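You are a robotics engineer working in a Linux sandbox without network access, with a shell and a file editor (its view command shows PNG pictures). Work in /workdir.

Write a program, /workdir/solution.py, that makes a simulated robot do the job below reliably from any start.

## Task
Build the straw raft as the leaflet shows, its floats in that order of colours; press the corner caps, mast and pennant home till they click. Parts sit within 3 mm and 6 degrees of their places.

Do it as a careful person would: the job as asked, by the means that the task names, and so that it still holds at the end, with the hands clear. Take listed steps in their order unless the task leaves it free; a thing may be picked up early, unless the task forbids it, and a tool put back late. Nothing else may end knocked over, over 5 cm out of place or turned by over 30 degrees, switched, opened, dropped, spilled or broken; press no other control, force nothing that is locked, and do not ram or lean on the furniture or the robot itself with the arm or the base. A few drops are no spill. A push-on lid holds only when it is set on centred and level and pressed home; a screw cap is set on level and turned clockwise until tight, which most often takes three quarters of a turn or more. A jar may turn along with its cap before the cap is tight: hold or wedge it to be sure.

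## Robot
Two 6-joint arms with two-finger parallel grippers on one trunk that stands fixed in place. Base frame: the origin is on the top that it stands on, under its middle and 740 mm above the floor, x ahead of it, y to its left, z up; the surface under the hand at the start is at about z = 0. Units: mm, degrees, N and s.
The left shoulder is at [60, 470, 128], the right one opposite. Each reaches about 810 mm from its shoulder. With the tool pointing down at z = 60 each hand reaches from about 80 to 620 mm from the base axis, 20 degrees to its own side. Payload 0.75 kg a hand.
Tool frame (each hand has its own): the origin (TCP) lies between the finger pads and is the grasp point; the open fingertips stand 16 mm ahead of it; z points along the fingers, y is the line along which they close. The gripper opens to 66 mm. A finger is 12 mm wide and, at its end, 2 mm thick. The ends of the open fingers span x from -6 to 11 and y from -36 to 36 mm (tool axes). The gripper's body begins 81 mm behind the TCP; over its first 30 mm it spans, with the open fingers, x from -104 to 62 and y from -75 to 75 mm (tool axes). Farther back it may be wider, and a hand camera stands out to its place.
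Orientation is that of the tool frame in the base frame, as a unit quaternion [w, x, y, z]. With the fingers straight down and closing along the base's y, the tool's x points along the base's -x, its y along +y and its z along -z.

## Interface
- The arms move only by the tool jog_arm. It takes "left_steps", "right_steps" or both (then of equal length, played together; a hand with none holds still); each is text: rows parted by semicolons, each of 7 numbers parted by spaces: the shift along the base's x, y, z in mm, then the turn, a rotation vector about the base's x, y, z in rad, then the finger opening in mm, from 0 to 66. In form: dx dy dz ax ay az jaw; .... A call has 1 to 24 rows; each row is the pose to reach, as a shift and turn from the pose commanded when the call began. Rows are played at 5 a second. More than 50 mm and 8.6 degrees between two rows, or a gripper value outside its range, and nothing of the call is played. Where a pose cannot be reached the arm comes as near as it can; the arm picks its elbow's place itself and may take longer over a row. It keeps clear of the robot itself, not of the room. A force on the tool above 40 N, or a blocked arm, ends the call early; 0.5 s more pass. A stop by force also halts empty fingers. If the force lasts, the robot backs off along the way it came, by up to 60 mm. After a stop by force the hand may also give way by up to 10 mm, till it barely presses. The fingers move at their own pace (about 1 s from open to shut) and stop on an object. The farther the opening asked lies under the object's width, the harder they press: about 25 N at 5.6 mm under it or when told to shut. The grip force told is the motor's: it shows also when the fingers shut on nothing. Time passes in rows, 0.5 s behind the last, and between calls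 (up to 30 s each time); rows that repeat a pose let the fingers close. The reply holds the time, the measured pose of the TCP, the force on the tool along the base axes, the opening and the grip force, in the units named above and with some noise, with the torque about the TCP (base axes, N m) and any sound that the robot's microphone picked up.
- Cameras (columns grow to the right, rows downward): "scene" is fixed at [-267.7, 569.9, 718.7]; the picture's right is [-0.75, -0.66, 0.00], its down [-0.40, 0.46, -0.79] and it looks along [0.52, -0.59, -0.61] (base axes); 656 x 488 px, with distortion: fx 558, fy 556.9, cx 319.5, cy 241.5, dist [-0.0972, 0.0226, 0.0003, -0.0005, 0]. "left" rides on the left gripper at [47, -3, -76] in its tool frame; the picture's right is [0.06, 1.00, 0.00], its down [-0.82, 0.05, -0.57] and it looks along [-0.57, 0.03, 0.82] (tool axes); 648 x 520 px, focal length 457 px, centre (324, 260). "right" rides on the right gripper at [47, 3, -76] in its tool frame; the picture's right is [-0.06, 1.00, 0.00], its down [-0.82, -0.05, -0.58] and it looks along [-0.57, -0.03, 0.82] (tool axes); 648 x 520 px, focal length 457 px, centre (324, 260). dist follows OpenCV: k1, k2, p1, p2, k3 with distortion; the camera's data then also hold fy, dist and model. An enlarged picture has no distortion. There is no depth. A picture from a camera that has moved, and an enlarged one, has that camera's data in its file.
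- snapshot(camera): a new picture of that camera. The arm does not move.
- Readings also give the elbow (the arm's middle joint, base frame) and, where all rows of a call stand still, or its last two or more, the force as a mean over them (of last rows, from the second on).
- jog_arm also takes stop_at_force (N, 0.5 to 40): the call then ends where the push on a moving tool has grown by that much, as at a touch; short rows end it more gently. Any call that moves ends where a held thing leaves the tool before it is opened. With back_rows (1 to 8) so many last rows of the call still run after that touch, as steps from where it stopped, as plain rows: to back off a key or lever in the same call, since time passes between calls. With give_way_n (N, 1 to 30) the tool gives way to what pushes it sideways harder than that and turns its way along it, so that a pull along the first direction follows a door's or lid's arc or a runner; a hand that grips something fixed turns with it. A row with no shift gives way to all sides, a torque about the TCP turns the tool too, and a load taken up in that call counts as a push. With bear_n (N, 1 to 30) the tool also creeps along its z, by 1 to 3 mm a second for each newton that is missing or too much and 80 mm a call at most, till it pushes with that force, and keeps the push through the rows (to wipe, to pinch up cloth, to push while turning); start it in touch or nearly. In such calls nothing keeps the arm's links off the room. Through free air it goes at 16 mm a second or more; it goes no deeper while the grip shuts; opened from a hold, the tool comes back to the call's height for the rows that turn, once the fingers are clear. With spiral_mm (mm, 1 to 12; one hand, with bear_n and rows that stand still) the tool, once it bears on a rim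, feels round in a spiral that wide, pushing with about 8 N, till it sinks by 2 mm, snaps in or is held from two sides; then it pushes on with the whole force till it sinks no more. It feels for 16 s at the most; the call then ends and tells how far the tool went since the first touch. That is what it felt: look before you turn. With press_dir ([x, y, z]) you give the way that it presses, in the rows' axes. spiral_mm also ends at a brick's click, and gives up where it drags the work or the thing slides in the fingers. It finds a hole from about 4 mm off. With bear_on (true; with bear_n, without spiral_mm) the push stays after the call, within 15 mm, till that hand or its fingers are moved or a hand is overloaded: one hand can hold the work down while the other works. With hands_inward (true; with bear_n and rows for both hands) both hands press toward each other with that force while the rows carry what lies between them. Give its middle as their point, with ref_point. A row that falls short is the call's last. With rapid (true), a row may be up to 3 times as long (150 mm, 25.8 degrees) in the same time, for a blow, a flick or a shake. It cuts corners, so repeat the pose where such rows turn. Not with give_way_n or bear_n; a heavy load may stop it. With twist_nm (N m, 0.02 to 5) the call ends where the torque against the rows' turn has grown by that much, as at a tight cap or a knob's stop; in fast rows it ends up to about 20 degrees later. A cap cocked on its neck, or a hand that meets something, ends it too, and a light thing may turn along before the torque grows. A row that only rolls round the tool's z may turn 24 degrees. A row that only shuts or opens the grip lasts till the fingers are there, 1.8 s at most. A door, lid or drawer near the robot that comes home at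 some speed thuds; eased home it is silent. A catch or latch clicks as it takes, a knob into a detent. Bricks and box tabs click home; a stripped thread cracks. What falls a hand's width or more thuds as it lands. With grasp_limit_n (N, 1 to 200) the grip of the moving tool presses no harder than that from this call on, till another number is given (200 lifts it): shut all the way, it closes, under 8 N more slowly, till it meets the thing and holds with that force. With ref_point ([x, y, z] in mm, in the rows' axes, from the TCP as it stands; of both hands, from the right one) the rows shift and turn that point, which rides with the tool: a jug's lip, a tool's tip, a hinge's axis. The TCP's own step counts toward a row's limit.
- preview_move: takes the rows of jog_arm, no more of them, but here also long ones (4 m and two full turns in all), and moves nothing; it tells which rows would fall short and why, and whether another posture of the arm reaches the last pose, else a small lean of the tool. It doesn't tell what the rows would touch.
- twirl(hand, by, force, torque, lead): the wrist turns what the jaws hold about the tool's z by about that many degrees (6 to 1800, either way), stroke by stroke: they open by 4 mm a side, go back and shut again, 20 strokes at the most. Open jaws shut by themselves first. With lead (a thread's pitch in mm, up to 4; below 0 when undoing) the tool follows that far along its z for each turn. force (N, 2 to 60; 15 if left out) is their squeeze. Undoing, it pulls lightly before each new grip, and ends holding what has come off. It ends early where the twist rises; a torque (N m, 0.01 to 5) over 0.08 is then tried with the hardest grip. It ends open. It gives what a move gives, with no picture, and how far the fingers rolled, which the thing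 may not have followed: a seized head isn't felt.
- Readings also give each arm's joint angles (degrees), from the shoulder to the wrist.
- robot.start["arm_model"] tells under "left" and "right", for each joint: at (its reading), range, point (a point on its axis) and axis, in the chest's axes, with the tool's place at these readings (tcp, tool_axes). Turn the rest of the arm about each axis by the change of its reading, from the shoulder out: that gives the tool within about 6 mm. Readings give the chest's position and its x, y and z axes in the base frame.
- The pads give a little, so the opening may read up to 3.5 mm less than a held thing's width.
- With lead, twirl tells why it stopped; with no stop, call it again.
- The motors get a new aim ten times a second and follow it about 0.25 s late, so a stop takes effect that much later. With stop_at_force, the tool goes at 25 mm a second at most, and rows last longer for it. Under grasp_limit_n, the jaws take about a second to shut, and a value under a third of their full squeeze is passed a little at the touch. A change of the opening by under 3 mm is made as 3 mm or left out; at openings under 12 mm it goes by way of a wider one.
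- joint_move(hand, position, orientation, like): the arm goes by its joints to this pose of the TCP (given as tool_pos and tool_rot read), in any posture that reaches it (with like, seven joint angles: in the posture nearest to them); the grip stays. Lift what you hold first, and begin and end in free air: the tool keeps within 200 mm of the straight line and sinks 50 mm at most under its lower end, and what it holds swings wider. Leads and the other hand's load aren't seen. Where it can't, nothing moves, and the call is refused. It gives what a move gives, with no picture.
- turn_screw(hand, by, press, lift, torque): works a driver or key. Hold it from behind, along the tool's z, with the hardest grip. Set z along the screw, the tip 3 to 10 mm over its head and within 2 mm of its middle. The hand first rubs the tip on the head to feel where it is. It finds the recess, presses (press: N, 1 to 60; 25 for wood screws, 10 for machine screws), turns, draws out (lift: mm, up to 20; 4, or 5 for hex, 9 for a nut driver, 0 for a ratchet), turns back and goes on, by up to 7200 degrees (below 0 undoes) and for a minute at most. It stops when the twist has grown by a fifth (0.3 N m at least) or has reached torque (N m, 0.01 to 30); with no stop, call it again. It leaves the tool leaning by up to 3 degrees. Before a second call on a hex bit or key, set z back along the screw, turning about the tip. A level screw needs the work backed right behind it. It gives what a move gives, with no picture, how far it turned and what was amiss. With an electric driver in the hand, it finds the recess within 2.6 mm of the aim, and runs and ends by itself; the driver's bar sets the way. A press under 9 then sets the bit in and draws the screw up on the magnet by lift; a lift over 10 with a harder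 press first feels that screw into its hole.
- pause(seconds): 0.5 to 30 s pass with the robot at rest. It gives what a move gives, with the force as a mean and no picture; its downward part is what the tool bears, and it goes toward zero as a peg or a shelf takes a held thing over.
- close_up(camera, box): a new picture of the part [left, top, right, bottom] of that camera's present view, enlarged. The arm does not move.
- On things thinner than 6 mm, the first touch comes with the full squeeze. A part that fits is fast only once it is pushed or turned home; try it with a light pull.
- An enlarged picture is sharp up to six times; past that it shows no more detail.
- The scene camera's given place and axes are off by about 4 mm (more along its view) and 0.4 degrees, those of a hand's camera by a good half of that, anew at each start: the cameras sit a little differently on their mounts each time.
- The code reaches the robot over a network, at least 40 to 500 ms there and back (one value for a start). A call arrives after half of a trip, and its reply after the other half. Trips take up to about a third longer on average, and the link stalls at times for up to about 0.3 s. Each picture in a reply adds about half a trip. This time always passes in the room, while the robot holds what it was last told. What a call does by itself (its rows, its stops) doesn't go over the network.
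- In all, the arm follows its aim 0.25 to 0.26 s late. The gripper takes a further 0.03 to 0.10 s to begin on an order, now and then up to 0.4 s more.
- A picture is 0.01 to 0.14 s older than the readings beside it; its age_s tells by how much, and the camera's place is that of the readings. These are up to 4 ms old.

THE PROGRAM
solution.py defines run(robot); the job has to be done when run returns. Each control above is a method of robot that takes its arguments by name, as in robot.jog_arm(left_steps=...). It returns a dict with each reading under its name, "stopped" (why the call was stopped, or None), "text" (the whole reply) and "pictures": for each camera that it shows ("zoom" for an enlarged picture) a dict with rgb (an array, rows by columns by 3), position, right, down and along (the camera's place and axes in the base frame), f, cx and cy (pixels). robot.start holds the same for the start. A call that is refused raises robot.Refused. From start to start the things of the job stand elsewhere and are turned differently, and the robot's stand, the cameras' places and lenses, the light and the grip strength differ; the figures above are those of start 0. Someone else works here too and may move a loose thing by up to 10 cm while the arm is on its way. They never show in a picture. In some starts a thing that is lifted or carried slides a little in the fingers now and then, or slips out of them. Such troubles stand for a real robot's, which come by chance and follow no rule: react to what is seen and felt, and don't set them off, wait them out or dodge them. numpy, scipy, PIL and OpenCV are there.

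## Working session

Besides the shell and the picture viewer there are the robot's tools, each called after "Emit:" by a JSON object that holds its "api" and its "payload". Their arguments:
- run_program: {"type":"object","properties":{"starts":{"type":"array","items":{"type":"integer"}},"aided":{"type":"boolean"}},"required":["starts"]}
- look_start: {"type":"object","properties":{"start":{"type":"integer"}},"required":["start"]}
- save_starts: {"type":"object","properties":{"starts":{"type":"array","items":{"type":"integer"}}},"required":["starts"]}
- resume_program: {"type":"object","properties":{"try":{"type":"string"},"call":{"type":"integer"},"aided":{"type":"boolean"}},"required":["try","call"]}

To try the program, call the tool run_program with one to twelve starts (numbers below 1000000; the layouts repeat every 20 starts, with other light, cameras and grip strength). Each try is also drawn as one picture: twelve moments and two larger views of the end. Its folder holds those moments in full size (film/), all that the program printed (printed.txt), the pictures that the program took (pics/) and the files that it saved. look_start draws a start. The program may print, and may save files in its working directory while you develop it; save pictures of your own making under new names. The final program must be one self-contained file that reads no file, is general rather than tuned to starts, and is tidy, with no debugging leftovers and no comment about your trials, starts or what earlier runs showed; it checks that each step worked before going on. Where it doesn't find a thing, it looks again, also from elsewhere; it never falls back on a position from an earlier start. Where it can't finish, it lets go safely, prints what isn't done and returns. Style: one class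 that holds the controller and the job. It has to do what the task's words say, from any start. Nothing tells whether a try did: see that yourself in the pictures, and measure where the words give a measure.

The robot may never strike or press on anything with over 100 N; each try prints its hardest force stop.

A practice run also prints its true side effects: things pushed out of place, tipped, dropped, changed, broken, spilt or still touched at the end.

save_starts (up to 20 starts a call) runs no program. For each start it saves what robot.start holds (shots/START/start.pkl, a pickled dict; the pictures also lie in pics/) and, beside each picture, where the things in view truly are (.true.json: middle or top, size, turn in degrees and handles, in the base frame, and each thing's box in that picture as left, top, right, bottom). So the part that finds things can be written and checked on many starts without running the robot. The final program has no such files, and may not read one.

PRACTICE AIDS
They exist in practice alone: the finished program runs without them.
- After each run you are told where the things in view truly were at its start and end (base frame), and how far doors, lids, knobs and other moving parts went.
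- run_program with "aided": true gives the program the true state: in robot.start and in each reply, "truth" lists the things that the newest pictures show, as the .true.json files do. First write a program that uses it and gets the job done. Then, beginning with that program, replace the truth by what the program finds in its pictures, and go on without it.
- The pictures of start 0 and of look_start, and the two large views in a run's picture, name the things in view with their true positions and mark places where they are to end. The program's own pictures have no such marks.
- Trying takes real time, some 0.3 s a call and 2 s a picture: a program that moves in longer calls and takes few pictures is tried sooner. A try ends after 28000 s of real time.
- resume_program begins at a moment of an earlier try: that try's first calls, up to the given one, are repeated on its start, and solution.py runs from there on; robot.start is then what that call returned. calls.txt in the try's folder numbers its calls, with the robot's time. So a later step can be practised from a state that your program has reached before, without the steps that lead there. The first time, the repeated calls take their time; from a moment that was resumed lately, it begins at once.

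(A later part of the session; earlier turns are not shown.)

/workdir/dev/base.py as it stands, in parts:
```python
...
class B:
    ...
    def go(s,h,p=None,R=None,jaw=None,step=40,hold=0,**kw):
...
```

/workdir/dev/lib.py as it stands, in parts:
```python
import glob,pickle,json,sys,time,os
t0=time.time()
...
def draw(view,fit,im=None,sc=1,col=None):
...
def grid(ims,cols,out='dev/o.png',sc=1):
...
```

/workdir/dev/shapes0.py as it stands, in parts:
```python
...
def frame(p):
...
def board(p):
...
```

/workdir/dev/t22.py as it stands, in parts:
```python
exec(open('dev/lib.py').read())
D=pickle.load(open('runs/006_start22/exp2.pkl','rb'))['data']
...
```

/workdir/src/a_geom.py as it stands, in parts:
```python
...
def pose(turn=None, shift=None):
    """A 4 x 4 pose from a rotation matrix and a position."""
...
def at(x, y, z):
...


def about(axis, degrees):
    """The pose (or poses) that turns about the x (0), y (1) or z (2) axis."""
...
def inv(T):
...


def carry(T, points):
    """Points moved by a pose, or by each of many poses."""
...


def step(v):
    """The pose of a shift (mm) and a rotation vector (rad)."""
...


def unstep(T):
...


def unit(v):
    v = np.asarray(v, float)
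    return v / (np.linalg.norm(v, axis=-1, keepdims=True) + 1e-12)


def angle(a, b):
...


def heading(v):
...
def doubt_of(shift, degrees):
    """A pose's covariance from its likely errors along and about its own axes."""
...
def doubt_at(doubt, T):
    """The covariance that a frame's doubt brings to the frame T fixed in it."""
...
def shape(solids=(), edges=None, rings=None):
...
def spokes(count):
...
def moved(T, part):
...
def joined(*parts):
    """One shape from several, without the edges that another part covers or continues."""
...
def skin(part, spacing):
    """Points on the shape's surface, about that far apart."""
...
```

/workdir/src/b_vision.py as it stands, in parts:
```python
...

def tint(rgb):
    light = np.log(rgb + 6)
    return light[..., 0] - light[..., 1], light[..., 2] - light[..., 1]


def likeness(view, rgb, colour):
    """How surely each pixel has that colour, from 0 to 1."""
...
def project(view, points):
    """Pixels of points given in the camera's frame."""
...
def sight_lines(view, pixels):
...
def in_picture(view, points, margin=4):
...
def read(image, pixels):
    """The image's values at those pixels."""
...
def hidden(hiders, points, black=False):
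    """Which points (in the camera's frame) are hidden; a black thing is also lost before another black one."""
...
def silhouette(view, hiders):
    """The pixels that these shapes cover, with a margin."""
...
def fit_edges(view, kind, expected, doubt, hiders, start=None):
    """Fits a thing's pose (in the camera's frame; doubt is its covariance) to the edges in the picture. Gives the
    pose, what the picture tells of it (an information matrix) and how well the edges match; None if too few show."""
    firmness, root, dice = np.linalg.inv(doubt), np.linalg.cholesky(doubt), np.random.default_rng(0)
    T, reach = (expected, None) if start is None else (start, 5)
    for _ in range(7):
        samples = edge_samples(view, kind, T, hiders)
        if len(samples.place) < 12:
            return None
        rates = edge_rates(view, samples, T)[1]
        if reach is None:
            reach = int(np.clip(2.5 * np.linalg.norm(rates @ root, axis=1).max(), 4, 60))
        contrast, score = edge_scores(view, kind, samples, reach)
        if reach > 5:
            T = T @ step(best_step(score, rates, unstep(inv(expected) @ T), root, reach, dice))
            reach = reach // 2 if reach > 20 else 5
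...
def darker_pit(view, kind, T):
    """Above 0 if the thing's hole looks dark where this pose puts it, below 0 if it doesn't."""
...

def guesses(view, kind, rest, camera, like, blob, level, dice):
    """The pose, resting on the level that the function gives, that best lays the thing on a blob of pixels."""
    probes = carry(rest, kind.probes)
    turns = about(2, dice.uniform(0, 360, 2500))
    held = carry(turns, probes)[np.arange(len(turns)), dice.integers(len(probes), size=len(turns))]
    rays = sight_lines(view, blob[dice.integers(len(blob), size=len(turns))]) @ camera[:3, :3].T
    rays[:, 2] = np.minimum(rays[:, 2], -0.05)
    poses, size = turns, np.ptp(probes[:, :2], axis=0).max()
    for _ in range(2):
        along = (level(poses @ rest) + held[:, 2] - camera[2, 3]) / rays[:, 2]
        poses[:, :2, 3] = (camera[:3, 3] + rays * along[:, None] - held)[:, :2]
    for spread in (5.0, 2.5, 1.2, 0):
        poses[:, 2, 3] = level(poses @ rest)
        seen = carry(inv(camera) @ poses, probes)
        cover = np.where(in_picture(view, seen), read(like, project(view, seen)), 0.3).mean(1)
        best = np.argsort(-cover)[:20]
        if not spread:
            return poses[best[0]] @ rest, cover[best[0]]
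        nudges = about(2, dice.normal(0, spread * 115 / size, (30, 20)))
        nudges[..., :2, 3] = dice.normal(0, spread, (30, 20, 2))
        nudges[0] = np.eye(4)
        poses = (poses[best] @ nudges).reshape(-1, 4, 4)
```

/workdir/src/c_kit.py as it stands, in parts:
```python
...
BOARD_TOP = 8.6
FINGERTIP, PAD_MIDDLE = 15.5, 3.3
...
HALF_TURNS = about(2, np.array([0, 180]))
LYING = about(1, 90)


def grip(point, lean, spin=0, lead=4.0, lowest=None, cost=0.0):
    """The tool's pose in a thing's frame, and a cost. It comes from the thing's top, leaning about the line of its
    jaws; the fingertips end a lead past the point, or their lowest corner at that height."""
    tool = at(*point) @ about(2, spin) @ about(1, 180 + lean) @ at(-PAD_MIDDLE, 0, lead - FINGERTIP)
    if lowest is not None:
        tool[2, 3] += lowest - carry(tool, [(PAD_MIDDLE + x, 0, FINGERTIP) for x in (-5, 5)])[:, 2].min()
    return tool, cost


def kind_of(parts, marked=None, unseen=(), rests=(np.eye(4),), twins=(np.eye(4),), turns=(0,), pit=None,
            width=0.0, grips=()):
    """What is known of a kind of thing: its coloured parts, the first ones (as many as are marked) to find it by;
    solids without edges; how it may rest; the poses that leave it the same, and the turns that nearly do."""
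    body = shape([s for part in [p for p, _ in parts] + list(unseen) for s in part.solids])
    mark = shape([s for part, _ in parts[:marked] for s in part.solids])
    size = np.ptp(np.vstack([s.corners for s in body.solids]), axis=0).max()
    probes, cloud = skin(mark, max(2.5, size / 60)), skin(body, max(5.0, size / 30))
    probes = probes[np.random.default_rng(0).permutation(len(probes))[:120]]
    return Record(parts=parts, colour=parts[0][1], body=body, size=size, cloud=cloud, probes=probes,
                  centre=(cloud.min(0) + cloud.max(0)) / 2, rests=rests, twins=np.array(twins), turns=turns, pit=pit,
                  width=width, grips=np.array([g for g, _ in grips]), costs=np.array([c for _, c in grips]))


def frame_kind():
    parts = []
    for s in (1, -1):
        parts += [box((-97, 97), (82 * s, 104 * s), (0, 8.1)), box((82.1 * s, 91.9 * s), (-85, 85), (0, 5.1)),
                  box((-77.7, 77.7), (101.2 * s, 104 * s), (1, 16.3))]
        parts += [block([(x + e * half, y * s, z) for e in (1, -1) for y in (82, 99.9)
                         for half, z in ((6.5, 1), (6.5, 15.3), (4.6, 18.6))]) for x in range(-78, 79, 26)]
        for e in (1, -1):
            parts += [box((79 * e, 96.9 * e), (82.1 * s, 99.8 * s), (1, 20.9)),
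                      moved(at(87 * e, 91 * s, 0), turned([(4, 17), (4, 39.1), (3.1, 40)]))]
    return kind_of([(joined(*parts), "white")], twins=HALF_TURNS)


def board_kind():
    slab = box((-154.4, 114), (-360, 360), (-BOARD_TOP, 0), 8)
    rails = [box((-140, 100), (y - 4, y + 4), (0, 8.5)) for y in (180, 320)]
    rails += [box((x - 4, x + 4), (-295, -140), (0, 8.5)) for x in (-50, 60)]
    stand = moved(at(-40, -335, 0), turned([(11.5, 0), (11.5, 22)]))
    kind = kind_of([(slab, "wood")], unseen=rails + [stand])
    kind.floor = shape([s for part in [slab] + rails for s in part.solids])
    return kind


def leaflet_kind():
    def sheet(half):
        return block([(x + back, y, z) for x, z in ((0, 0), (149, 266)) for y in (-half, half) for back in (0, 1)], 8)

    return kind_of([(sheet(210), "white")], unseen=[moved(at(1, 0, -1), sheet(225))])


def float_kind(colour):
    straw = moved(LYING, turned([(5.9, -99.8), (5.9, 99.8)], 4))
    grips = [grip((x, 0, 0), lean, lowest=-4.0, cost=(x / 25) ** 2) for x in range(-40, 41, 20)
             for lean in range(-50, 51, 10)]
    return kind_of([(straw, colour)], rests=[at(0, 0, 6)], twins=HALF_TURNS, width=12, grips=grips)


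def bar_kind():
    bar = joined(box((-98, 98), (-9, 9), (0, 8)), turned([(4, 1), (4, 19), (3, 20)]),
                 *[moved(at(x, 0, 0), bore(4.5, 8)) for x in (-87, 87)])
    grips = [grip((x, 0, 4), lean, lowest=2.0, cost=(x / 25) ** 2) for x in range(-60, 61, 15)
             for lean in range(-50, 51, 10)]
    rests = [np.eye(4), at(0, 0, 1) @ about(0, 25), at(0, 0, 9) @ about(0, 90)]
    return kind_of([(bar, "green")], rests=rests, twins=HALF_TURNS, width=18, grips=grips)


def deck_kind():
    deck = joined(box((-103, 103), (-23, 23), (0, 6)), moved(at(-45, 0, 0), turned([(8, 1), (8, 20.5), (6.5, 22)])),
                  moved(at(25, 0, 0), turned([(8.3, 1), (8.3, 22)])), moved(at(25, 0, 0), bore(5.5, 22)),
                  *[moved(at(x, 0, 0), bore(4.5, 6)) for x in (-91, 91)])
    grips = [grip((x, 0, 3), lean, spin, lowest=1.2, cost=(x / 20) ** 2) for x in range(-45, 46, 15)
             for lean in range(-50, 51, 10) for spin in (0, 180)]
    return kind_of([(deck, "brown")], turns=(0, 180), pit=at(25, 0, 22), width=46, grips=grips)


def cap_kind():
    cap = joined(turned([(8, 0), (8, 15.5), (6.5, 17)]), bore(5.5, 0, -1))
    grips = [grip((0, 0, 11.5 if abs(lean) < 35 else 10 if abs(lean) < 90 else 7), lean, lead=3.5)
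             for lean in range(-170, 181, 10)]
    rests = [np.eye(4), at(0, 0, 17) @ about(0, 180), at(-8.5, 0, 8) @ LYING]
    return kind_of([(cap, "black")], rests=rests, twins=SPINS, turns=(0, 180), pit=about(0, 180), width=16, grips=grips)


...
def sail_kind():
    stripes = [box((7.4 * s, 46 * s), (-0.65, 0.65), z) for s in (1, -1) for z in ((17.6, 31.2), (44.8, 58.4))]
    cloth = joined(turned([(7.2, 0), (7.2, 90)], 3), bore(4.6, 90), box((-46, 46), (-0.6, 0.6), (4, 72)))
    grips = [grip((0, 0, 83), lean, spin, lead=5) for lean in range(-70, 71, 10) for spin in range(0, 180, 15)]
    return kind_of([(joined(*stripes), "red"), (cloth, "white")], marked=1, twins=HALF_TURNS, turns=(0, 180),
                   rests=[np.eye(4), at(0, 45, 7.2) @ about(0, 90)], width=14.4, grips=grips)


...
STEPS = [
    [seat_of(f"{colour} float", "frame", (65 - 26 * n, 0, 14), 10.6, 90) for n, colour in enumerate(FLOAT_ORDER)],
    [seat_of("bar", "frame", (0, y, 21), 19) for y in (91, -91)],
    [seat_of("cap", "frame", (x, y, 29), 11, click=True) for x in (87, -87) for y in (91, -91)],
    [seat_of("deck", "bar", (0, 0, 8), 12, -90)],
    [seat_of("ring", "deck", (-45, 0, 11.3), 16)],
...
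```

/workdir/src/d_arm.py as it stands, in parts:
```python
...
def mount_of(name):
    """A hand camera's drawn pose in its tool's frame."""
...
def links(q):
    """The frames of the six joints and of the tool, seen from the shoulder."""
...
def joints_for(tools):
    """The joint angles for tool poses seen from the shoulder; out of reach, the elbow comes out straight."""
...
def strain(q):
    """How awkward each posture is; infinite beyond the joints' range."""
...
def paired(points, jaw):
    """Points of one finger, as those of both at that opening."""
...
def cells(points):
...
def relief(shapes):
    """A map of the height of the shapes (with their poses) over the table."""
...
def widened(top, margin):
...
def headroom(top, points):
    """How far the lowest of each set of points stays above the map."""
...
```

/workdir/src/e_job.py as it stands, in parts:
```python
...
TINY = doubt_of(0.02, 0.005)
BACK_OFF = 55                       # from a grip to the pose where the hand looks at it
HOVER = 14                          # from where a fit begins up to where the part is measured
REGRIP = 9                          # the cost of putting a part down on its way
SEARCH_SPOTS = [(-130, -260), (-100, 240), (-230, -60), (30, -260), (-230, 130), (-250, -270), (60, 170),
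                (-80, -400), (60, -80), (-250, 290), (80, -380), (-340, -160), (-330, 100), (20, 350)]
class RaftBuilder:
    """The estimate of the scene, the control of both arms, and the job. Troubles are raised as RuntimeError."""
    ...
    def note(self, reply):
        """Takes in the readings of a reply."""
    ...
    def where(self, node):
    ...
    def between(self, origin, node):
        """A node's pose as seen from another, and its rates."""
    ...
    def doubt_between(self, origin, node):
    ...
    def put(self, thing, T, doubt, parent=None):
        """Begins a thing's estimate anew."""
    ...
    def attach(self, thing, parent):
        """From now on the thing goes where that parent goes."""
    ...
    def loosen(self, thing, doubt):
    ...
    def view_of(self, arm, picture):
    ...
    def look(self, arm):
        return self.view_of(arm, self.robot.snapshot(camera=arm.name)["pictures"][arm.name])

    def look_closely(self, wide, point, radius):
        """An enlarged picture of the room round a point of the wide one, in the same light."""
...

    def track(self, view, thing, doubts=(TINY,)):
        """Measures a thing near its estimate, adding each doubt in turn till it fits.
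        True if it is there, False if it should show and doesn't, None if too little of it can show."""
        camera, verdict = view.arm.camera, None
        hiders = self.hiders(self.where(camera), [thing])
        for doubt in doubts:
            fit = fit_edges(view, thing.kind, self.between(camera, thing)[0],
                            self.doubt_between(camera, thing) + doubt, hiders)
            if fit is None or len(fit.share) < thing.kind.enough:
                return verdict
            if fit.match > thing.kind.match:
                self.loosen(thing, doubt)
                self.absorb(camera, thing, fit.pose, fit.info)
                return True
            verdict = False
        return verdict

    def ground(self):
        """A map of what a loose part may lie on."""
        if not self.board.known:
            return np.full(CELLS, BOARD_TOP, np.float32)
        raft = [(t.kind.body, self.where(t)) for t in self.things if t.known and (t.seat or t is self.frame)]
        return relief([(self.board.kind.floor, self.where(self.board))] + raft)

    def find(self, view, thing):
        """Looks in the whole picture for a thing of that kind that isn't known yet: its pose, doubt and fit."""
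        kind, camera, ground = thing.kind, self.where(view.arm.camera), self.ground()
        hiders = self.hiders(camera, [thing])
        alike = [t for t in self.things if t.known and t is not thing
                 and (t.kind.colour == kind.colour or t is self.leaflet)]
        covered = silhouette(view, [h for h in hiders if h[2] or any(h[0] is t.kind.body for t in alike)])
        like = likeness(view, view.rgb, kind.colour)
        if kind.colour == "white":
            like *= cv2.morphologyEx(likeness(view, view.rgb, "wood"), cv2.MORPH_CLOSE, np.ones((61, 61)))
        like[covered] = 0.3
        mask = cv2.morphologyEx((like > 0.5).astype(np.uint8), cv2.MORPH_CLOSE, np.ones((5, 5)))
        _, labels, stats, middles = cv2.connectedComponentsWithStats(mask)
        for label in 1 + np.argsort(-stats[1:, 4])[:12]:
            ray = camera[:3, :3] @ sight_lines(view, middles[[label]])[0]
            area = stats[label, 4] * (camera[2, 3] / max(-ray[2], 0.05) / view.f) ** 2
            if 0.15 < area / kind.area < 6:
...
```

```bash
cd /workdir && python3 - <<'E'
s=open('src/e_job.py').read()
a=s.index('    def track(self'); 
s=s[:a]+'''    def track(self, view, thing, doubts=(TINY,)):
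        """Measures a thing near its estimate, adding each doubt in turn till it fits.
        True if it is there, False if it should show and doesn't, None if too little of it can show."""
        camera, verdict = view.arm.camera, None
        hiders = self.hiders(self.where(camera), [thing])
        for doubt in doubts:
            fit = fit_edges(view, thing.kind, self.between(camera, thing)[0],
                            self.doubt_between(camera, thing) + doubt, hiders)
            if fit is None:
                break
            if fit.match > thing.kind.match:
                self.loosen(thing, doubt)
                self.absorb(camera, thing, fit.pose, fit.info * thing.kind.trust)
                return True
            verdict = False
        return verdict

    def ground(self, thing):
        """A map of what that thing may lie on."""
        if thing is self.frame:
            return np.full(CELLS, BOARD_TOP, np.float32)
        raft = [(t.kind.body, self.where(t)) for t in self.things if t.seat or t is self.frame]
        return relief([(self.board.kind.floor, self.where(self.board))] + raft)

    def find(self, view, thing):
        """Looks in the whole picture for a thing of that kind besides the known ones: its pose, doubt and fit."""
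        kind, camera, ground = thing.kind, self.where(view.arm.camera), self.ground(thing)
        hiders = self.hiders(camera, [thing])
        alike = [t.kind.body for t in self.things if t.kind.colour == kind.colour or t is self.leaflet]
        like = likeness(view, view.rgb, kind.colour)
        if kind.colour == "white":
            like *= cv2.morphologyEx(likeness(view, view.rgb, "wood"), cv2.MORPH_CLOSE, np.ones((61, 61)))
        like[silhouette(view, [h for h in hiders if h[2] or any(h[0] is body for body in alike)])] = 0.3
        mask = cv2.morphologyEx((like > 0.5).astype(np.uint8), cv2.MORPH_CLOSE, np.ones((5, 5)))
        _, labels, stats, middles = cv2.connectedComponentsWithStats(mask)
        for label in 1 + np.argsort(-stats[1:, 4])[:12]:
            ray = camera[:3, :3] @ sight_lines(view, middles[[label]])[0]
            area = stats[label, 4] * (camera[2, 3] / max(-ray[2], 0.05) / view.f) ** 2
            if 0.1 < area / kind.area < 6:
                found = self.explain(view, thing, like, np.argwhere(labels == label)[:, ::-1], ground, hiders)
                if found:
                    return found
        return None

    def explain(self, view, thing, like, blob, ground, hiders):
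        """The way of resting that explains a blob of pixels best, if any does."""
        kind, camera, options = thing.kind, self.where(view.arm.camera), []
        for rest in kind.rests:
            first, cover = guess_pose(view, kind, rest, camera, like, blob, ground, self.dice)
            middle = at(*carry(first, kind.centre))
            for turn in kind.turns if cover > 0.5 else ():
                T = middle @ about(2, turn) @ inv(middle) @ first
                probes = carry(inv(camera) @ T, kind.probes)
                shown = np.mean(in_picture(view, probes) & ~hidden([h for h in hiders if h[2]], probes))
                doubt = doubt_of(12, 3) if thing is self.frame else resting_doubt(kind, T, ground)
                fit = shown > kind.shown and fit_edges(view, kind, inv(camera) @ T, doubt, hiders)
                if fit and fit.match > kind.match + 0.15:
                    options.append(Record(pose=T, doubt=doubt, fit=fit,
                                          worth=fit.worth + darker_pit(view, kind, fit.pose)))
            if options and options[-1].fit.match > 0.85 and view.zoom == 1:
                break
        return max(options, key=lambda option: option.worth, default=None)

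    def discover(self, view, thing):
        """Finds a part in the picture and takes it into the estimate. How a cap lies is told from close up."""
        found = self.find(view, thing)
        if found and thing.name == "cap":
            view = self.look_closely(view, carry(found.pose, thing.kind.centre), 22)
            found = self.find(view, thing)
        if not found:
            return False
        self.put(thing, found.pose, found.doubt)
        thing.known = self.refit(view, thing, found.fit.pose)
        return thing.known

    def refit(self, view, thing, start):
        """Measures a thing that was found at that pose in the camera's frame."""
        camera = view.arm.camera
        fit = fit_edges(view, thing.kind, self.between(camera, thing)[0], self.doubt_between(camera, thing),
                        self.hiders(self.where(camera), [thing]), start)
        if fit is None or fit.match < thing.kind.match:
            return False
        self.absorb(camera, thing, fit.pose, fit.info)
        return True

    def find_frame(self, view):
        """Finds the frame anywhere in the picture, be it new, or moved, or seen by an arm that is still far off."""
        found, was_known = self.find(view, self.frame), self.frame.known
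        if not found:
            return False
        twin = HALF_TURNS[int(found.pose[:3, 0] @ self.frame.pose[:3, 0] < 0)]
        if not was_known:
            self.put(self.frame, found.pose @ twin, doubt_of((30, 30, 0.05), (0.02, 0.02, 5)))
        seen = self.refit(view, self.frame, found.fit.pose @ twin)
        self.frame.known = seen or was_known
        return seen

    def scan(self, view):
        """Measures all that the picture shows, and finds what is missing."""
        for thing in self.things:
            if thing.known and not self.holder(thing):
                loose = thing in self.parts and not thing.seat
                if self.track(view, thing, (TINY, doubt_of(3, 4)) if loose else (TINY,)) is False and loose:
                    thing.known = False
        absent = set()
        for thing in self.parts:
            if not thing.known and thing.name not in absent and not self.discover(view, thing):
                absent.add(thing.name)

    # ------------------------------------------------------------ moving

    def posture(self, arm, tools):
        return joints_for(inv(arm.base.pose) @ tools @ inv(arm.tool.pose))

    def tools(self, arm, q):
        return arm.base.pose @ links(q)[-1] @ arm.tool.pose

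    def jog(self, arm, rows, **options):
        text = "; ".join(" ".join(f"{number:.5f}" for number in (*row, arm.jaw)) for row in rows)
        try:
            reply = self.note(self.robot.jog_arm(**{f"{arm.name}_steps": text}, **options))
        except self.robot.Refused as refusal:
            raise RuntimeError(f"a move was refused: {refusal}") from refusal
        if arm.held and arm.width < arm.held.kind.width - 5:
            lost, arm.held = arm.held, None
            self.attach(lost, None)
            lost.known = False
            raise RuntimeError(f"the {lost.name} slipped out of the {arm.name} hand")
        if reply["stopped"]:
            arm.slack = np.zeros(6)
            raise RuntimeError(f"the {arm.name} arm was stopped: {reply['stopped']}")
        return reply

    def play(self, arm, path, rest=0, pace=40):
        """Moves through these postures. Each joint's command leads it by its friction, the way it is to go."""
        last, aims = arm.readings, [arm.readings + arm.slack * FRICTION]
        for goal in np.array(path) - arm.offsets:
            change, last = goal - last, goal
            arm.slack = np.where(np.abs(change) > TURNABOUT, np.sign(change),
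                                 np.clip(arm.slack + change / FRICTION, -1, 1))
            aim = goal + arm.slack * FRICTION
            strides = np.abs(steps_between(links(np.linspace(aims[-1], aim, 9))[-1]))
            count = 8 * max(np.linalg.norm(strides[:, :3], axis=1).max() / pace,
                            np.linalg.norm(strides[:, 3:], axis=1).max() / np.radians(7.5))
            aims += list(np.linspace(aims[-1], aim, int(count) + 2)[1:])
        poses = links(aims + aims[-1:] * rest)[-1]
        for first in range(0, len(poses) - 1, 22):
            self.jog(arm, np.vstack([steps_between(np.array([poses[first], T])) for T in poses[first + 1:first + 23]]))

    def line(self, arm, start, goal, spacing=20):
        """The postures along a straight way of the tool, after its start."""
        count = int(np.linalg.norm(goal[:3, 3] - start[:3, 3]) / spacing) + 1
        turn = unstep(inv(start) @ goal)[3:]
        return [self.posture(arm, pose(start[:3, :3], start[:3, 3] + part * (goal - start)[:3, 3])
                             @ step(np.r_[0, 0, 0, part * turn])) for part in np.arange(1, count + 1) / count]

    def shift(self, arm, by, rest=0, spacing=12):
        """Moves the tool straight, as far as the arm reaches."""
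        now = self.where(arm.tool)
        path = [q for q in self.line(arm, now, at(*by) @ now, spacing) if q[2] > 22]
        if path:
            self.play(arm, path, rest)

    def set_jaw(self, arm, opening, rows=2, **options):
        arm.jaw = opening
        self.jog(arm, np.zeros((rows, 6)), **options)

    def ease(self, arm, goal, way, short, points, within, stride=3.0):
        """Brings the tool, by its readings, along a way to stand that far short of the goal, with the given points
        of it within that much across. Gives how far it is from there along the way: it ends where it is held up."""
        lag, tries, start_force = 0.0, 0, arm.force @ way
        left, miss = self.offset(arm, goal, way, short, points)
        while (left > 0.8 or miss > within) and tries < 7:
            advance = min(max(left, 0), max(stride, 0.6 * left if short or stride > 3 else stride))
            self.play(arm, [self.posture(arm, at(*way * (short + left - advance)) @ goal)])
            before, (left, miss) = left, self.offset(arm, goal, way, short, points)
            lag = max(lag + advance - (before - left), 0) if before - left < 0.4 * advance else 0
            tries += advance < 1.5
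            if lag > 9 or arm.force @ way - start_force > 14 and lag > 0:
                break
        return left, miss

    def offset(self, arm, goal, way, short, points):
        off = carry(self.where(arm.tool), points) - carry(goal, points)
        return off.mean(0) @ way - short, np.linalg.norm(off - np.outer(off @ way, way), axis=1).max()

    def heights(self, but=None):
        """A map of all that stands in the room, but for what is held."""
        shapes = [(t.kind.body, self.where(t)) for t in self.things if t.known and t is not but and not self.holder(t)]
        return relief(shapes + [(TRUNK, np.eye(4))] + [(ARM_BASE, arm.base.pose) for arm in self.arms])

    def hand_points(self, arm):
        load = [carry(arm.held.pose, arm.held.kind.cloud)] if arm.held else []
        return np.vstack([paired(np.vstack([FINGER_POINTS[::4], ROOT_POINTS]), arm.held.kind.width if arm.held else OPEN),
                          PALM_POINTS, *load])

    def arm_points(self, arm, q):
        """A few points all over an arm in that posture, with what it holds."""
        joints, (finger, palm, upper, fore) = arm.base.pose @ np.array(links(q)), COARSE_POINTS
        load = [carry(arm.held.pose, arm.held.kind.cloud[::6])] if arm.held else []
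        hand = np.vstack([paired(finger, arm.width), paired(ROOT_POINTS[::6], arm.width), palm, *load])
        return np.vstack([carry(joints[-1], hand), carry(joints[1], upper), carry(joints[3], fore)])

    def gap(self, arm, q, others):
        return cdist(self.arm_points(arm, q), others).min()

    def route(self, arm, goal, floor=0):
        """Postures that lead to the goal clear of everything: straight up, across, and straight down."""
        top, hand = np.maximum(widened(self.heights(), 14), floor), self.hand_points(arm)
        others = self.arm_points(self.other(arm), self.other(arm).q)
        least = min(30, self.gap(arm, arm.q, others) - 2)

        def apart(postures):
            return all(np.isfinite(strain(q)) and self.gap(arm, q, others) > least for q in postures)

        def free(a, b):
            postures = np.linspace(a, b, int(np.abs(b - a).max() / 1.5) + 2)
            return headroom(top, carry(self.tools(arm, postures), hand)).min() > 12 and apart(postures[1::2])

        def ways_up(q):
            tool = self.tools(arm, q)
            ways = [[q] + (self.line(arm, tool, at(0, 0, rise) @ tool, 30) if rise else [])
                    for rise in (0, 15, 30, 50, 80, 120, 170, 230)]
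            return [way for way in ways if apart(way[1:]) and free(way[-1], way[-1])]

        pairs = sorted(product(ways_up(arm.q), ways_up(goal)), key=lambda pair: len(pair[0]) + len(pair[1]))
        if not pairs or not apart([goal]):
            return None
        for attempt in range(len(pairs) + 150):
            up, down = pairs[attempt % len(pairs)]
            corners = [up[-1], down[-1]]
            if attempt >= len(pairs):
                spread = np.array([25, 20, 20, 20, 25, 30]) * (0.3 + attempt / 120)
                corners.insert(1, self.dice.normal((up[-1] + down[-1]) / 2 - (0, 0.6 * spread[1], 0, 0, 0, 0), spread))
            if all(free(a, b) for a, b in zip(corners, corners[1:])):
                return up[1:] + corners[len(up) == 1:] + down[::-1][len(down) == 1:]
        return None

    def travel(self, arm, tool, floor=0):
        """Takes the tool to that pose, first clearing the other arm away if it has to."""
        goal = self.posture(arm, tool)
        if not np.isfinite(strain(goal)):
            raise RuntimeError(f"the {arm.name} arm does not reach the place")
        path = self.route(arm, goal, floor)
        if path is None:
            self.park(self.other(arm))
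            path = self.route(arm, goal, floor)
        if path is None:
            raise RuntimeError(f"the {arm.name} arm has no free way")
        self.follow(arm, path)

    def follow(self, arm, path):
        arm.jaw = arm.jaw if arm.held else OPEN
        self.play(arm, path, rest=2)

    def park(self, arm, floor=0):
        side = np.sign(SHOULDERS[arm.name][1])
        for place in ((230, 400 * side, 250), (300, 330 * side, 260)):
            path = self.route(arm, self.posture(arm, at(*place) @ about(2, -20 * side) @ about(1, 175)), floor)
            if path:
                return self.follow(arm, path)
        raise RuntimeError(f"the {arm.name} arm cannot get out of the way")

    def station(self, arm, point, marks, distances, turns=range(-60, 61, 20), floor=0, keep_off=(), but=()):
        """Takes a hand's camera to where it sees these sets of marks best, aimed at the point and clear of the other
        arm's coming postures. False if there is no such place."""
        other, mount = self.other(arm), arm.camera.pose
        towards = heading(point - arm.base.pose[:3, 3])
        aim = mount[:3, 3] + np.outer(distances, mount[:3, :3] @ unit((0, -0.16, 1)))
        tools = np.array([at(*point) @ about(2, towards + turn) @ about(1, 180 - lean) @ at(*-spot)
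                          for turn, lean, spot in product(turns, (-12, 3, 18, 33, 48), aim)] + [self.where(arm.tool)])
        postures, top = self.posture(arm, tools), np.maximum(widened(self.heights(), 14), floor)
        usable = np.isfinite(strain(postures)) & (headroom(top, carry(tools, self.hand_points(arm))) > 16)
        others = np.vstack([self.arm_points(other, q) for q in (other.q, *keep_off)])
        hiders = self.hiders(np.eye(4), but, [other])
        own = [(part, inv(mount) @ T, True) for part, T in self.fingers(arm, OPEN)]
        worth = np.zeros(len(tools))
        for n in np.flatnonzero(usable):
            if self.gap(arm, postures[n], others) > 40:
                back = inv(tools[n] @ mount)
                in_way = own + [(part, back @ T, black) for part, T, black in hiders]
                seen = [carry(back, points) for points in marks]
                shares = [np.mean(in_picture(WIDE, points, 15) & ~hidden(in_way, points)) for points in seen]
                near = carry(back, point)
                steep = 0.6 - 0.4 * unit(point - inv(back)[:3, 3])[2]
                worth[n] = np.prod(shares) * steep / np.linalg.norm(near) ** 0.7 / (1 + 0.04 * strain(postures[n]))
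        if worth[-1] > 0.85 * worth.max() and len(turns) > 3 and arm.jaw == OPEN:
            return True
        for n in np.argsort(-worth[:-1])[:4]:
            path = worth[n] > 0 and self.route(arm, postures[n], floor)
            if path:
                self.follow(arm, path)
                return True
        return False

    def survey(self, arm, spot, distance=390, turns=(-25, 0, 25)):
        """A picture from high above a spot on the table, or None."""
        marks = [carry(at(*spot[:2], 10), np.vstack([spokes(12) * 60, spokes(20) * 130]))]
        everything = self.things
        for last_try in (False, True):
            if self.station(arm, np.r_[spot[:2], 10], marks, (distance, distance + 50), turns, TALLEST, but=everything):
                return self.look(arm)
            if not last_try:
                self.park(self.other(arm), TALLEST)
        return None

    # ------------------------------------------------------------ choosing grips

    def margins(self, thing):
        """Maps of the room without that thing, with ever smaller margins, for the fingers and for the hand's body."""
        top = self.heights(thing)
        return [(widened(top, finger), widened(top, body) + body) for finger, body in ((6, 14), (2, 8), (0, 4))]

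    def grip_costs(self, arm, T, kind, grips, opening, rise, maps=None):
        """The cost of each grip (columns) on each twin (rows) of a thing at T: it has to be within reach there,
        lifted by the rise and backed off, and, if maps are given, clear of everything with the jaws that far open."""
        tools = T @ kind.twins[:, None] @ grips
        lean = np.degrees(np.arccos(np.clip(-tools[..., 2, 2], -1, 1)))
        cost = (lean / 35) ** 2 + (tools[..., 2, 1] / 0.15) ** 2 + np.where(lean > 75, np.inf, 0)
        poses = (tools, at(0, 0, rise) @ tools, tools @ at(0, 0, -BACK_OFF))
        postures = np.array([self.posture(arm, poses) for poses in poses])
        cost = cost + strain(postures).mean(0) + np.where(np.ptp(postures, axis=0).max(-1) > 70, np.inf, 0)
        cost[cost > 30] = np.inf
        if maps:
            near, far = paired(FINGER_POINTS, opening), paired(FINGER_POINTS[::3], OPEN) - UP * BACK_OFF
            fingers = np.vstack([near, near[::2] - UP * 18, near[::2] - UP * 36, far])
            body = np.vstack([paired(ROOT_POINTS, opening), PALM_POINTS, paired(ROOT_POINTS, OPEN) - UP * BACK_OFF,
                              PALM_POINTS - UP * BACK_OFF])
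            reached = np.isfinite(cost)
            fingers, body = carry(tools[reached], fingers), carry(tools[reached], body)
            clear = [(headroom(fine, fingers) > 0.3) & (headroom(rough, body) > 0) for fine, rough in maps]
            cost[reached] += np.select(clear, (0, 1.5, 14), np.inf)
        return cost

    def taking_costs(self, thing, T, maps=None):
        """For each arm, the cost of each of the kind's grips and twins on a thing that lies at T."""
        kind = thing.kind
        return [self.grip_costs(arm, T, kind, kind.grips, kind.width + 12, 40, maps) + kind.costs for arm in self.arms]

    def seating_costs(self, arm, thing, seat, grips, maps):
        return self.grip_costs(arm, self.seat_pose(seat), thing.kind, grips, thing.kind.width + 8,
                               seat.entry + HOVER + 8, maps)

    def resting_places(self, thing):
        """Poses at which a thing could be put down on level ground, with room round it."""
        kind, top, places = thing.kind, self.heights(thing), []
        for margin in (26, 12):
            high, low = widened(top, margin), -widened(-top, 8)
            for _ in range(1500):
                T = (at(self.dice.uniform(120, 430), self.dice.uniform(-230, 230), 0)
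                     @ about(2, self.dice.uniform(0, 360)) @ kind.rests[self.dice.choice(kind.lays)])
                spots = cells(carry(T, kind.probes))
                level = high[spots].max()
                if level < BOARD_TOP + 1 and level - low[spots].min() < 1:
                    places.append(at(0, 0, level) @ T)
            if len(places) > 60:
                break
        return places[:250]

    def plan(self, thing, seat):
        """The arm and the grip (a tool pose in the thing's frame) for the next move of a thing,
        and where to put it down if it cannot go to its seat in one."""
        kind, maps, holder = thing.kind, self.margins(thing), self.holder(thing)
        if holder:
            grips, takes = inv(thing.pose)[None], [np.full((1, 1), 0 if arm is holder else np.inf) for arm in self.arms]
        else:
            grips, takes = kind.grips, self.taking_costs(thing, self.where(thing), maps)
        take = np.array([cost.min(0) for cost in takes])
        give = np.array([self.seating_costs(arm, thing, seat, grips, maps).min(0) for arm in self.arms])
        best, via = take + give, None
        if best.min() > REGRIP + 3:
            last = [self.seating_costs(arm, thing, seat, kind.grips, maps).min(0) for arm in self.arms]

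            def by_way_of(place, maps=None):
                again = np.array([cost.min(0) for cost in self.taking_costs(thing, place, maps)]) + last
                down = [self.grip_costs(arm, place, kind, grips, kind.width + 8, 40, maps).min(0) for arm in self.arms]
                return take + down + min(again.min(), 60) + REGRIP

            for place in sorted(self.resting_places(thing), key=lambda place: by_way_of(place).min())[:8]:
                cost = by_way_of(place, maps)
                if cost.min() < best.min():
                    best, via = cost, place
        if not np.isfinite(best.min()):
            raise RuntimeError(f"no grip takes the {thing.name} to its place")
        side, number = np.unravel_index(best.argmin(), best.shape)
        return self.arms[side], kind.twins[takes[side][:, number].argmin()] @ grips[number], via

    def choose(self, seats):
        """The loose part for the first of these seats, such that all of them are served best."""
        seats = [seat for seat in seats if seat.name == seats[0].name]
        things = [thing for thing in self.parts if thing.name == seats[0].name and not thing.seat]
        if len(things) == 1:
            return things[0]
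        costs = np.zeros((len(seats), len(things)))
        for n, thing in enumerate(things):
            maps = self.margins(thing)
            take = np.array([cost.min(0) for cost in self.taking_costs(thing, self.where(thing), maps)])
            for m, seat in enumerate(seats):
                give = [self.seating_costs(arm, thing, seat, thing.kind.grips, None).min(0) for arm in self.arms]
                costs[m, n] = min((take + give).min(), min(take.min(), 40) + REGRIP + 6)
        return things[linear_sum_assignment(costs)[1][0]]

    # ------------------------------------------------------------ handling

    def carriers(self, seat):
        return [thing for thing in self.things if thing.name == seat.on and (thing.seat or thing is self.frame)]

    def seat_pose(self, seat):
        poses = np.array([self.where(thing) for thing in self.carriers(seat)])
        up = unit(poses[:, :3, 2].mean(0))
        left = unit(np.cross(up, self.where(self.frame)[:3, 0]))
        return pose(np.c_[np.cross(left, up), left, up], carry(poses, [seat.point]).mean((0, 1))) @ about(2, seat.turn)

    def misfit(self, thing, seat):
        """How far a thing is from a seat: the shift in the seat's axes, and the angle."""
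        off = inv(self.seat_pose(seat)) @ self.where(thing)
        twins = thing.kind.twins
        turn = np.linalg.norm([unstep(off @ twin)[3:] for twin in twins], axis=1).min()
        return off[:3, 3], angle(off[:3, 2], UP) if len(twins) > 2 else np.degrees(turn)

    def pick(self, arm, thing, grip):
        kind = thing.kind
        for _ in range(3):
            planned = self.where(thing)
            self.clear_for(arm, planned @ grip)
            self.travel(arm, planned @ grip @ at(0, 0, -BACK_OFF))
            if not self.track(self.look(arm), thing, (doubt_of(0.8, 0.8), doubt_of(4, 6))):
                thing.known = False
                raise RuntimeError(f"the {thing.name} is no longer where it was")
            if np.abs(carry(self.where(thing), kind.probes) - carry(planned, kind.probes)).max() < 10:
                break
        goal, arm.jaw = self.where(thing) @ grip, kind.width + 12
        left, miss = self.ease(arm, goal, -goal[:3, 2], 0, PAD_POINTS, 0.8, stride=5)
        if left < 3.5 and miss < 2.5:
            self.set_jaw(arm, 0, 4, grasp_limit_n=kind.squeeze)
        if not -4.5 < arm.width - kind.width < 2.5:
            self.let_go(arm, kind.width + 12)
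            self.loosen(thing, doubt_of(3, 4))
            raise RuntimeError(f"the {thing.name} was not gripped")
        arm.held = thing
        self.attach(thing, arm.tool)
        self.loosen(thing, doubt_of(0.4, 1))
        thing.pose[1, 3] -= carry(thing.pose, carry(grip, PAD))[1]
        self.shift(arm, UP * 40)

    def clear_for(self, arm, tool):
        """Parks the other arm if it is near that pose of the tool."""
        other = self.other(arm)
        if self.gap(arm, self.posture(arm, tool), self.arm_points(other, other.q)) < 40:
            self.park(other)

    def let_go(self, arm, opening):
        """Opens the fingers a little and draws the hand back along them."""
        if arm.held:
            self.attach(arm.held, None)
            arm.held = None
        self.set_jaw(arm, opening)
        self.shift(arm, -BACK_OFF * self.where(arm.tool)[:3, 2], spacing=20)
        self.set_jaw(arm, OPEN, 3)

    def slips(self, thing):
        """Ever greater doubts of how a held thing may have slid between the pads."""
        spin = doubt_of(0, (0, 0, 2 * (len(thing.kind.twins) < 3 and thing.kind.size < 100)))
        return [doubt_at(doubt_of((mm, 0.15, mm), (0.4, degrees, 0.4)), at(*-PAD) @ thing.pose) + spin * mm
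                for mm, degrees in ((1, 2), (4, 7), (10, 18))]

    def sight(self, arm, thing, seat, doubts):
        """One hand's picture of a part and of the raft that it goes on. True if it shows the part."""
        view, carriers = self.look(arm), self.carriers(seat)
        seen = self.track(view, self.frame, (doubt_of((0.6, 0.6, 0.1), (0.05, 0.05, 0.3)), doubt_of((6, 6, 1), (1, 1, 4))))
        if seen is False and not self.holder(thing) is arm:
            self.loosen(self.frame, doubt_of((40, 40, 0.1), (0.05, 0.05, 10)))
            self.find_frame(view)
        for carrier in carriers:
            if carrier is not self.frame:
                self.track(view, carrier, (doubt_of(0.2, 0.15), doubt_of(1.5, 2)))
        return self.track(view, thing, doubts)

    def watch(self, arm, thing, seat, goal, turns=range(-60, 61, 20)):
        """Takes the other hand to where it sees the part in this one, and the seat."""
        place = self.seat_pose(seat)
        part = carry(self.where(thing), thing.kind.probes[:50])
        target = np.vstack([carry(self.where(t), t.kind.cloud) for t in self.carriers(seat)])
        target = target[np.argsort(cdist(target, carry(place, thing.kind.probes)).min(1))[:150:3]]
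        raft = carry(self.where(self.frame), self.frame.kind.probes[:40])
        coming = [self.posture(arm, goal), self.posture(arm, goal @ at(0, 0, -BACK_OFF))]
        return self.station(self.other(arm), (part.mean(0) + target.mean(0)) / 2, [part, target, raft],
                            (190, 240, 300, 370), turns, keep_off=coming, but=[thing, self.frame, *self.carriers(seat)])

    def insert(self, arm, thing, seat):
        """Brings a held part over its seat, lines it up by the cameras and lowers it in."""
        kind, watcher = thing.kind, self.other(arm)
        costs = self.seating_costs(arm, thing, seat, inv(thing.pose)[None], self.margins(thing))
        twin = kind.twins[costs.argmin()]

        def goal():
            return self.seat_pose(seat) @ twin @ inv(thing.pose)

        def ease(short, within, stride=3.0):
            return self.ease(arm, goal(), self.seat_pose(seat)[:3, 2], short, carry(thing.pose, kind.mates), within, stride)

        self.clear_for(arm, goal())
        self.travel(arm, at(0, 0, seat.entry + HOVER) @ goal())
        watched = self.watch(arm, thing, seat, goal())
        seen = watched and self.sight(watcher, thing, seat, self.slips(thing))
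        if not (self.sight(arm, thing, seat, (TINY,) if seen else self.slips(thing)) or seen):
            raise RuntimeError(f"the {thing.name} does not show in the {arm.name} hand")
        ease(seat.entry + 4, 0.8)
        if watched:
            self.sight(watcher, thing, seat, [doubt / 4 for doubt in self.slips(thing)])
        ease(seat.entry + 4, 0.45)
        left = ease(max(seat.entry - 6, 0), 1.5)[0]
        if left < 2:
            left = ease(0, 1.5, stride=4)[0]
        else:
            left += max(seat.entry - 6, 0)
        if seat.click and left < seat.entry - 2:
            self.press(arm)
        elif left > 3.5:
            self.shift(arm, UP * (seat.entry + HOVER - left))
            raise RuntimeError(f"the {thing.name} caught {left:.0f} mm above its seat")
        self.let_go(arm, kind.width + 8)
        self.inspect(thing, seat, [watcher, arm] if watched else [arm])

    def press(self, arm):
        """Pushes straight down with all the force that a click may need, then eases off."""
        reply = self.jog(arm, np.zeros((12, 6)), bear_n=28, press_dir=[0, 0, -1])
        self.jog(arm, np.zeros((8, 6)), bear_n=1, press_dir=[0, 0, -1])
        return "click" in reply["text"]

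    def inspect(self, thing, seat, arms):
        """Looks at a part that was let go, and counts it as fitted if it is in its seat."""
        doubts, seen = (doubt_of(1.2, 1.5), doubt_of(5, 8)), False
        for arm in arms:
            seen = self.sight(arm, thing, seat, (TINY,) if seen else doubts) or seen
        if not seen:
            thing.known = False
            raise RuntimeError(f"the {thing.name} is not where it was let go")
        off, turn = self.misfit(thing, seat)
        if np.linalg.norm(off) > 2.4 or turn > 4.5:
            raise RuntimeError(f"the {thing.name} sits {np.linalg.norm(off):.1f} mm and {turn:.0f} degrees off")
        thing.seat = seat
        self.attach(thing, self.frame)

    def set_down(self, arm, thing, place):
        kind = thing.kind
        costs = self.grip_costs(arm, place, kind, inv(thing.pose)[None], kind.width + 8, 40, self.margins(thing))
        place = place @ kind.twins[costs.argmin()]
        self.clear_for(arm, place @ inv(thing.pose))
        self.travel(arm, at(0, 0, 25) @ place @ inv(thing.pose))
        self.track(self.look(arm), thing, self.slips(thing))
        self.ease(arm, place @ inv(thing.pose), UP, 0.5, PAD_POINTS, 3, stride=4)
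        self.let_go(arm, kind.width + 8)
        thing.known = bool(self.track(self.look(arm), thing, (doubt_of(1.5, 2), doubt_of(5, 8))))

    # ------------------------------------------------------------ the job

    def calibrate(self):
        """Measures each camera against its fingers, and each arm against the frame."""
        for arm in self.arms:
            view = self.view_of(arm, self.robot.start["pictures"][arm.name])
            kind = kind_of([(joined(*[moved(T, part) for part, T in self.fingers(arm, arm.width)]), "black")])
            fit = fit_edges(view, kind, inv(arm.camera.pose), self.doubt_between(arm.camera, arm.tool), ())
            if fit and fit.match > 0.5:
                self.absorb(arm.camera, arm.tool, fit.pose, fit.info * 0.3)
        for arm in self.arms:
            self.park(self.other(arm), TALLEST)
            side = np.sign(SHOULDERS[arm.name][1])
            for spot in ((330, 50), (250, -100), (250, 150), (400, -50), (400, 150)):
                view = self.survey(arm, self.frame.pose[:2, 3] if self.frame.known else spot,
                                   turns=(self.dice.uniform(10, 35) * side,))
                if view and self.find_frame(view):
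                    break
            else:
                raise RuntimeError("the frame was not found")
            self.loosen(arm.chain, np.eye(6) * 0.3 ** 2)
            if not self.board.known:
                self.put(self.board, self.frame.pose, doubt_of((15, 15, 0.05), (0.02, 0.02, 3)))
                self.put(self.leaflet, self.frame.pose @ at(160, 0, -BOARD_TOP), doubt_of((12, 20, 1), (0.1, 1, 2.5)))
            self.scan(view)
            for turn, distance in ((-30, 330), (55, 300)):
                view = self.survey(arm, self.frame.pose[:2, 3], distance, (turn * side,))
                if view:
                    self.track(view, self.frame) or self.find_frame(view)
                    self.scan(view)

    def search(self, wanted):
        """Looks round till these parts are known: first where they were last, then all over, and again."""
        last = [self.where(thing)[:2, 3] for thing in wanted if not thing.known and thing.pose[:3, 3].any()]
        around = [carry(self.board.pose, (*spot, 0))[:2] for spot in SEARCH_SPOTS]
        for number, spot in enumerate(last * 2 + around * 2):
            if all(thing.known for thing in wanted):
                return
            arm = self.arms[int(spot[1] < self.dice.uniform(-40, 40))]
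            arm = self.other(arm) if arm.held else arm
            spread = 15 if number < len(last + around) else 60
            view = self.survey(arm, spot, turns=self.dice.uniform(-spread, spread) + np.array([-20, 0, 20]))
            if view:
                self.scan(view)
        if not all(thing.known for thing in wanted):
            raise RuntimeError("not found: " + ", ".join(thing.name for thing in wanted if not thing.known))

    def advance(self, seats):
        """One move of a part towards the first of these seats."""
        seat = seats[0]
        thing = next((arm.held for arm in self.arms if arm.held), None)
        if thing is None:
            self.search([thing for thing in self.parts if thing.name == seat.name])
            thing = self.choose(seats)
        arm, grip, via = self.plan(thing, seat)
        if not arm.held:
            self.pick(arm, thing, grip)
        if via is None:
            self.insert(arm, thing, seat)
        else:
            self.set_down(arm, thing, via)

    def vacant(self, seats):
        return [seat for seat in seats if not any(thing.seat is seat for thing in self.parts)]

    def build(self):
        self.calibrate()
        self.search(self.parts)
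        for seats in STEPS:
            for _ in range(2 * len(seats) + 7):
                if self.vacant(seats):
                    try:
                        self.advance(self.vacant(seats))
                    except RuntimeError as trouble:
                        print(f"Trying again: {trouble}.")
            if self.vacant(seats):
                raise RuntimeError(f"the {self.vacant(seats)[0].name} would not go in")

    def run(self):
        try:
            self.build()
        except RuntimeError as trouble:
            print(f"Stopped: {trouble}.")
        for arm in self.arms:
            try:
                self.park(arm)
            except RuntimeError as trouble:
                print(f"Not cleared away: {trouble}.")
        missing = [seat.name for seats in STEPS for seat in self.vacant(seats)]
        print("Not done: " + ", ".join(missing) + "." if missing else "The raft is built.")


def run(robot):
    RaftBuilder(robot).run()
'''
s=s.replace('''REGRIP = 9 ''','''TALLEST = 170                       # a hand that searches keeps above this
REGRIP = 9 ''')
open('src/e_job.py','w').write(s)

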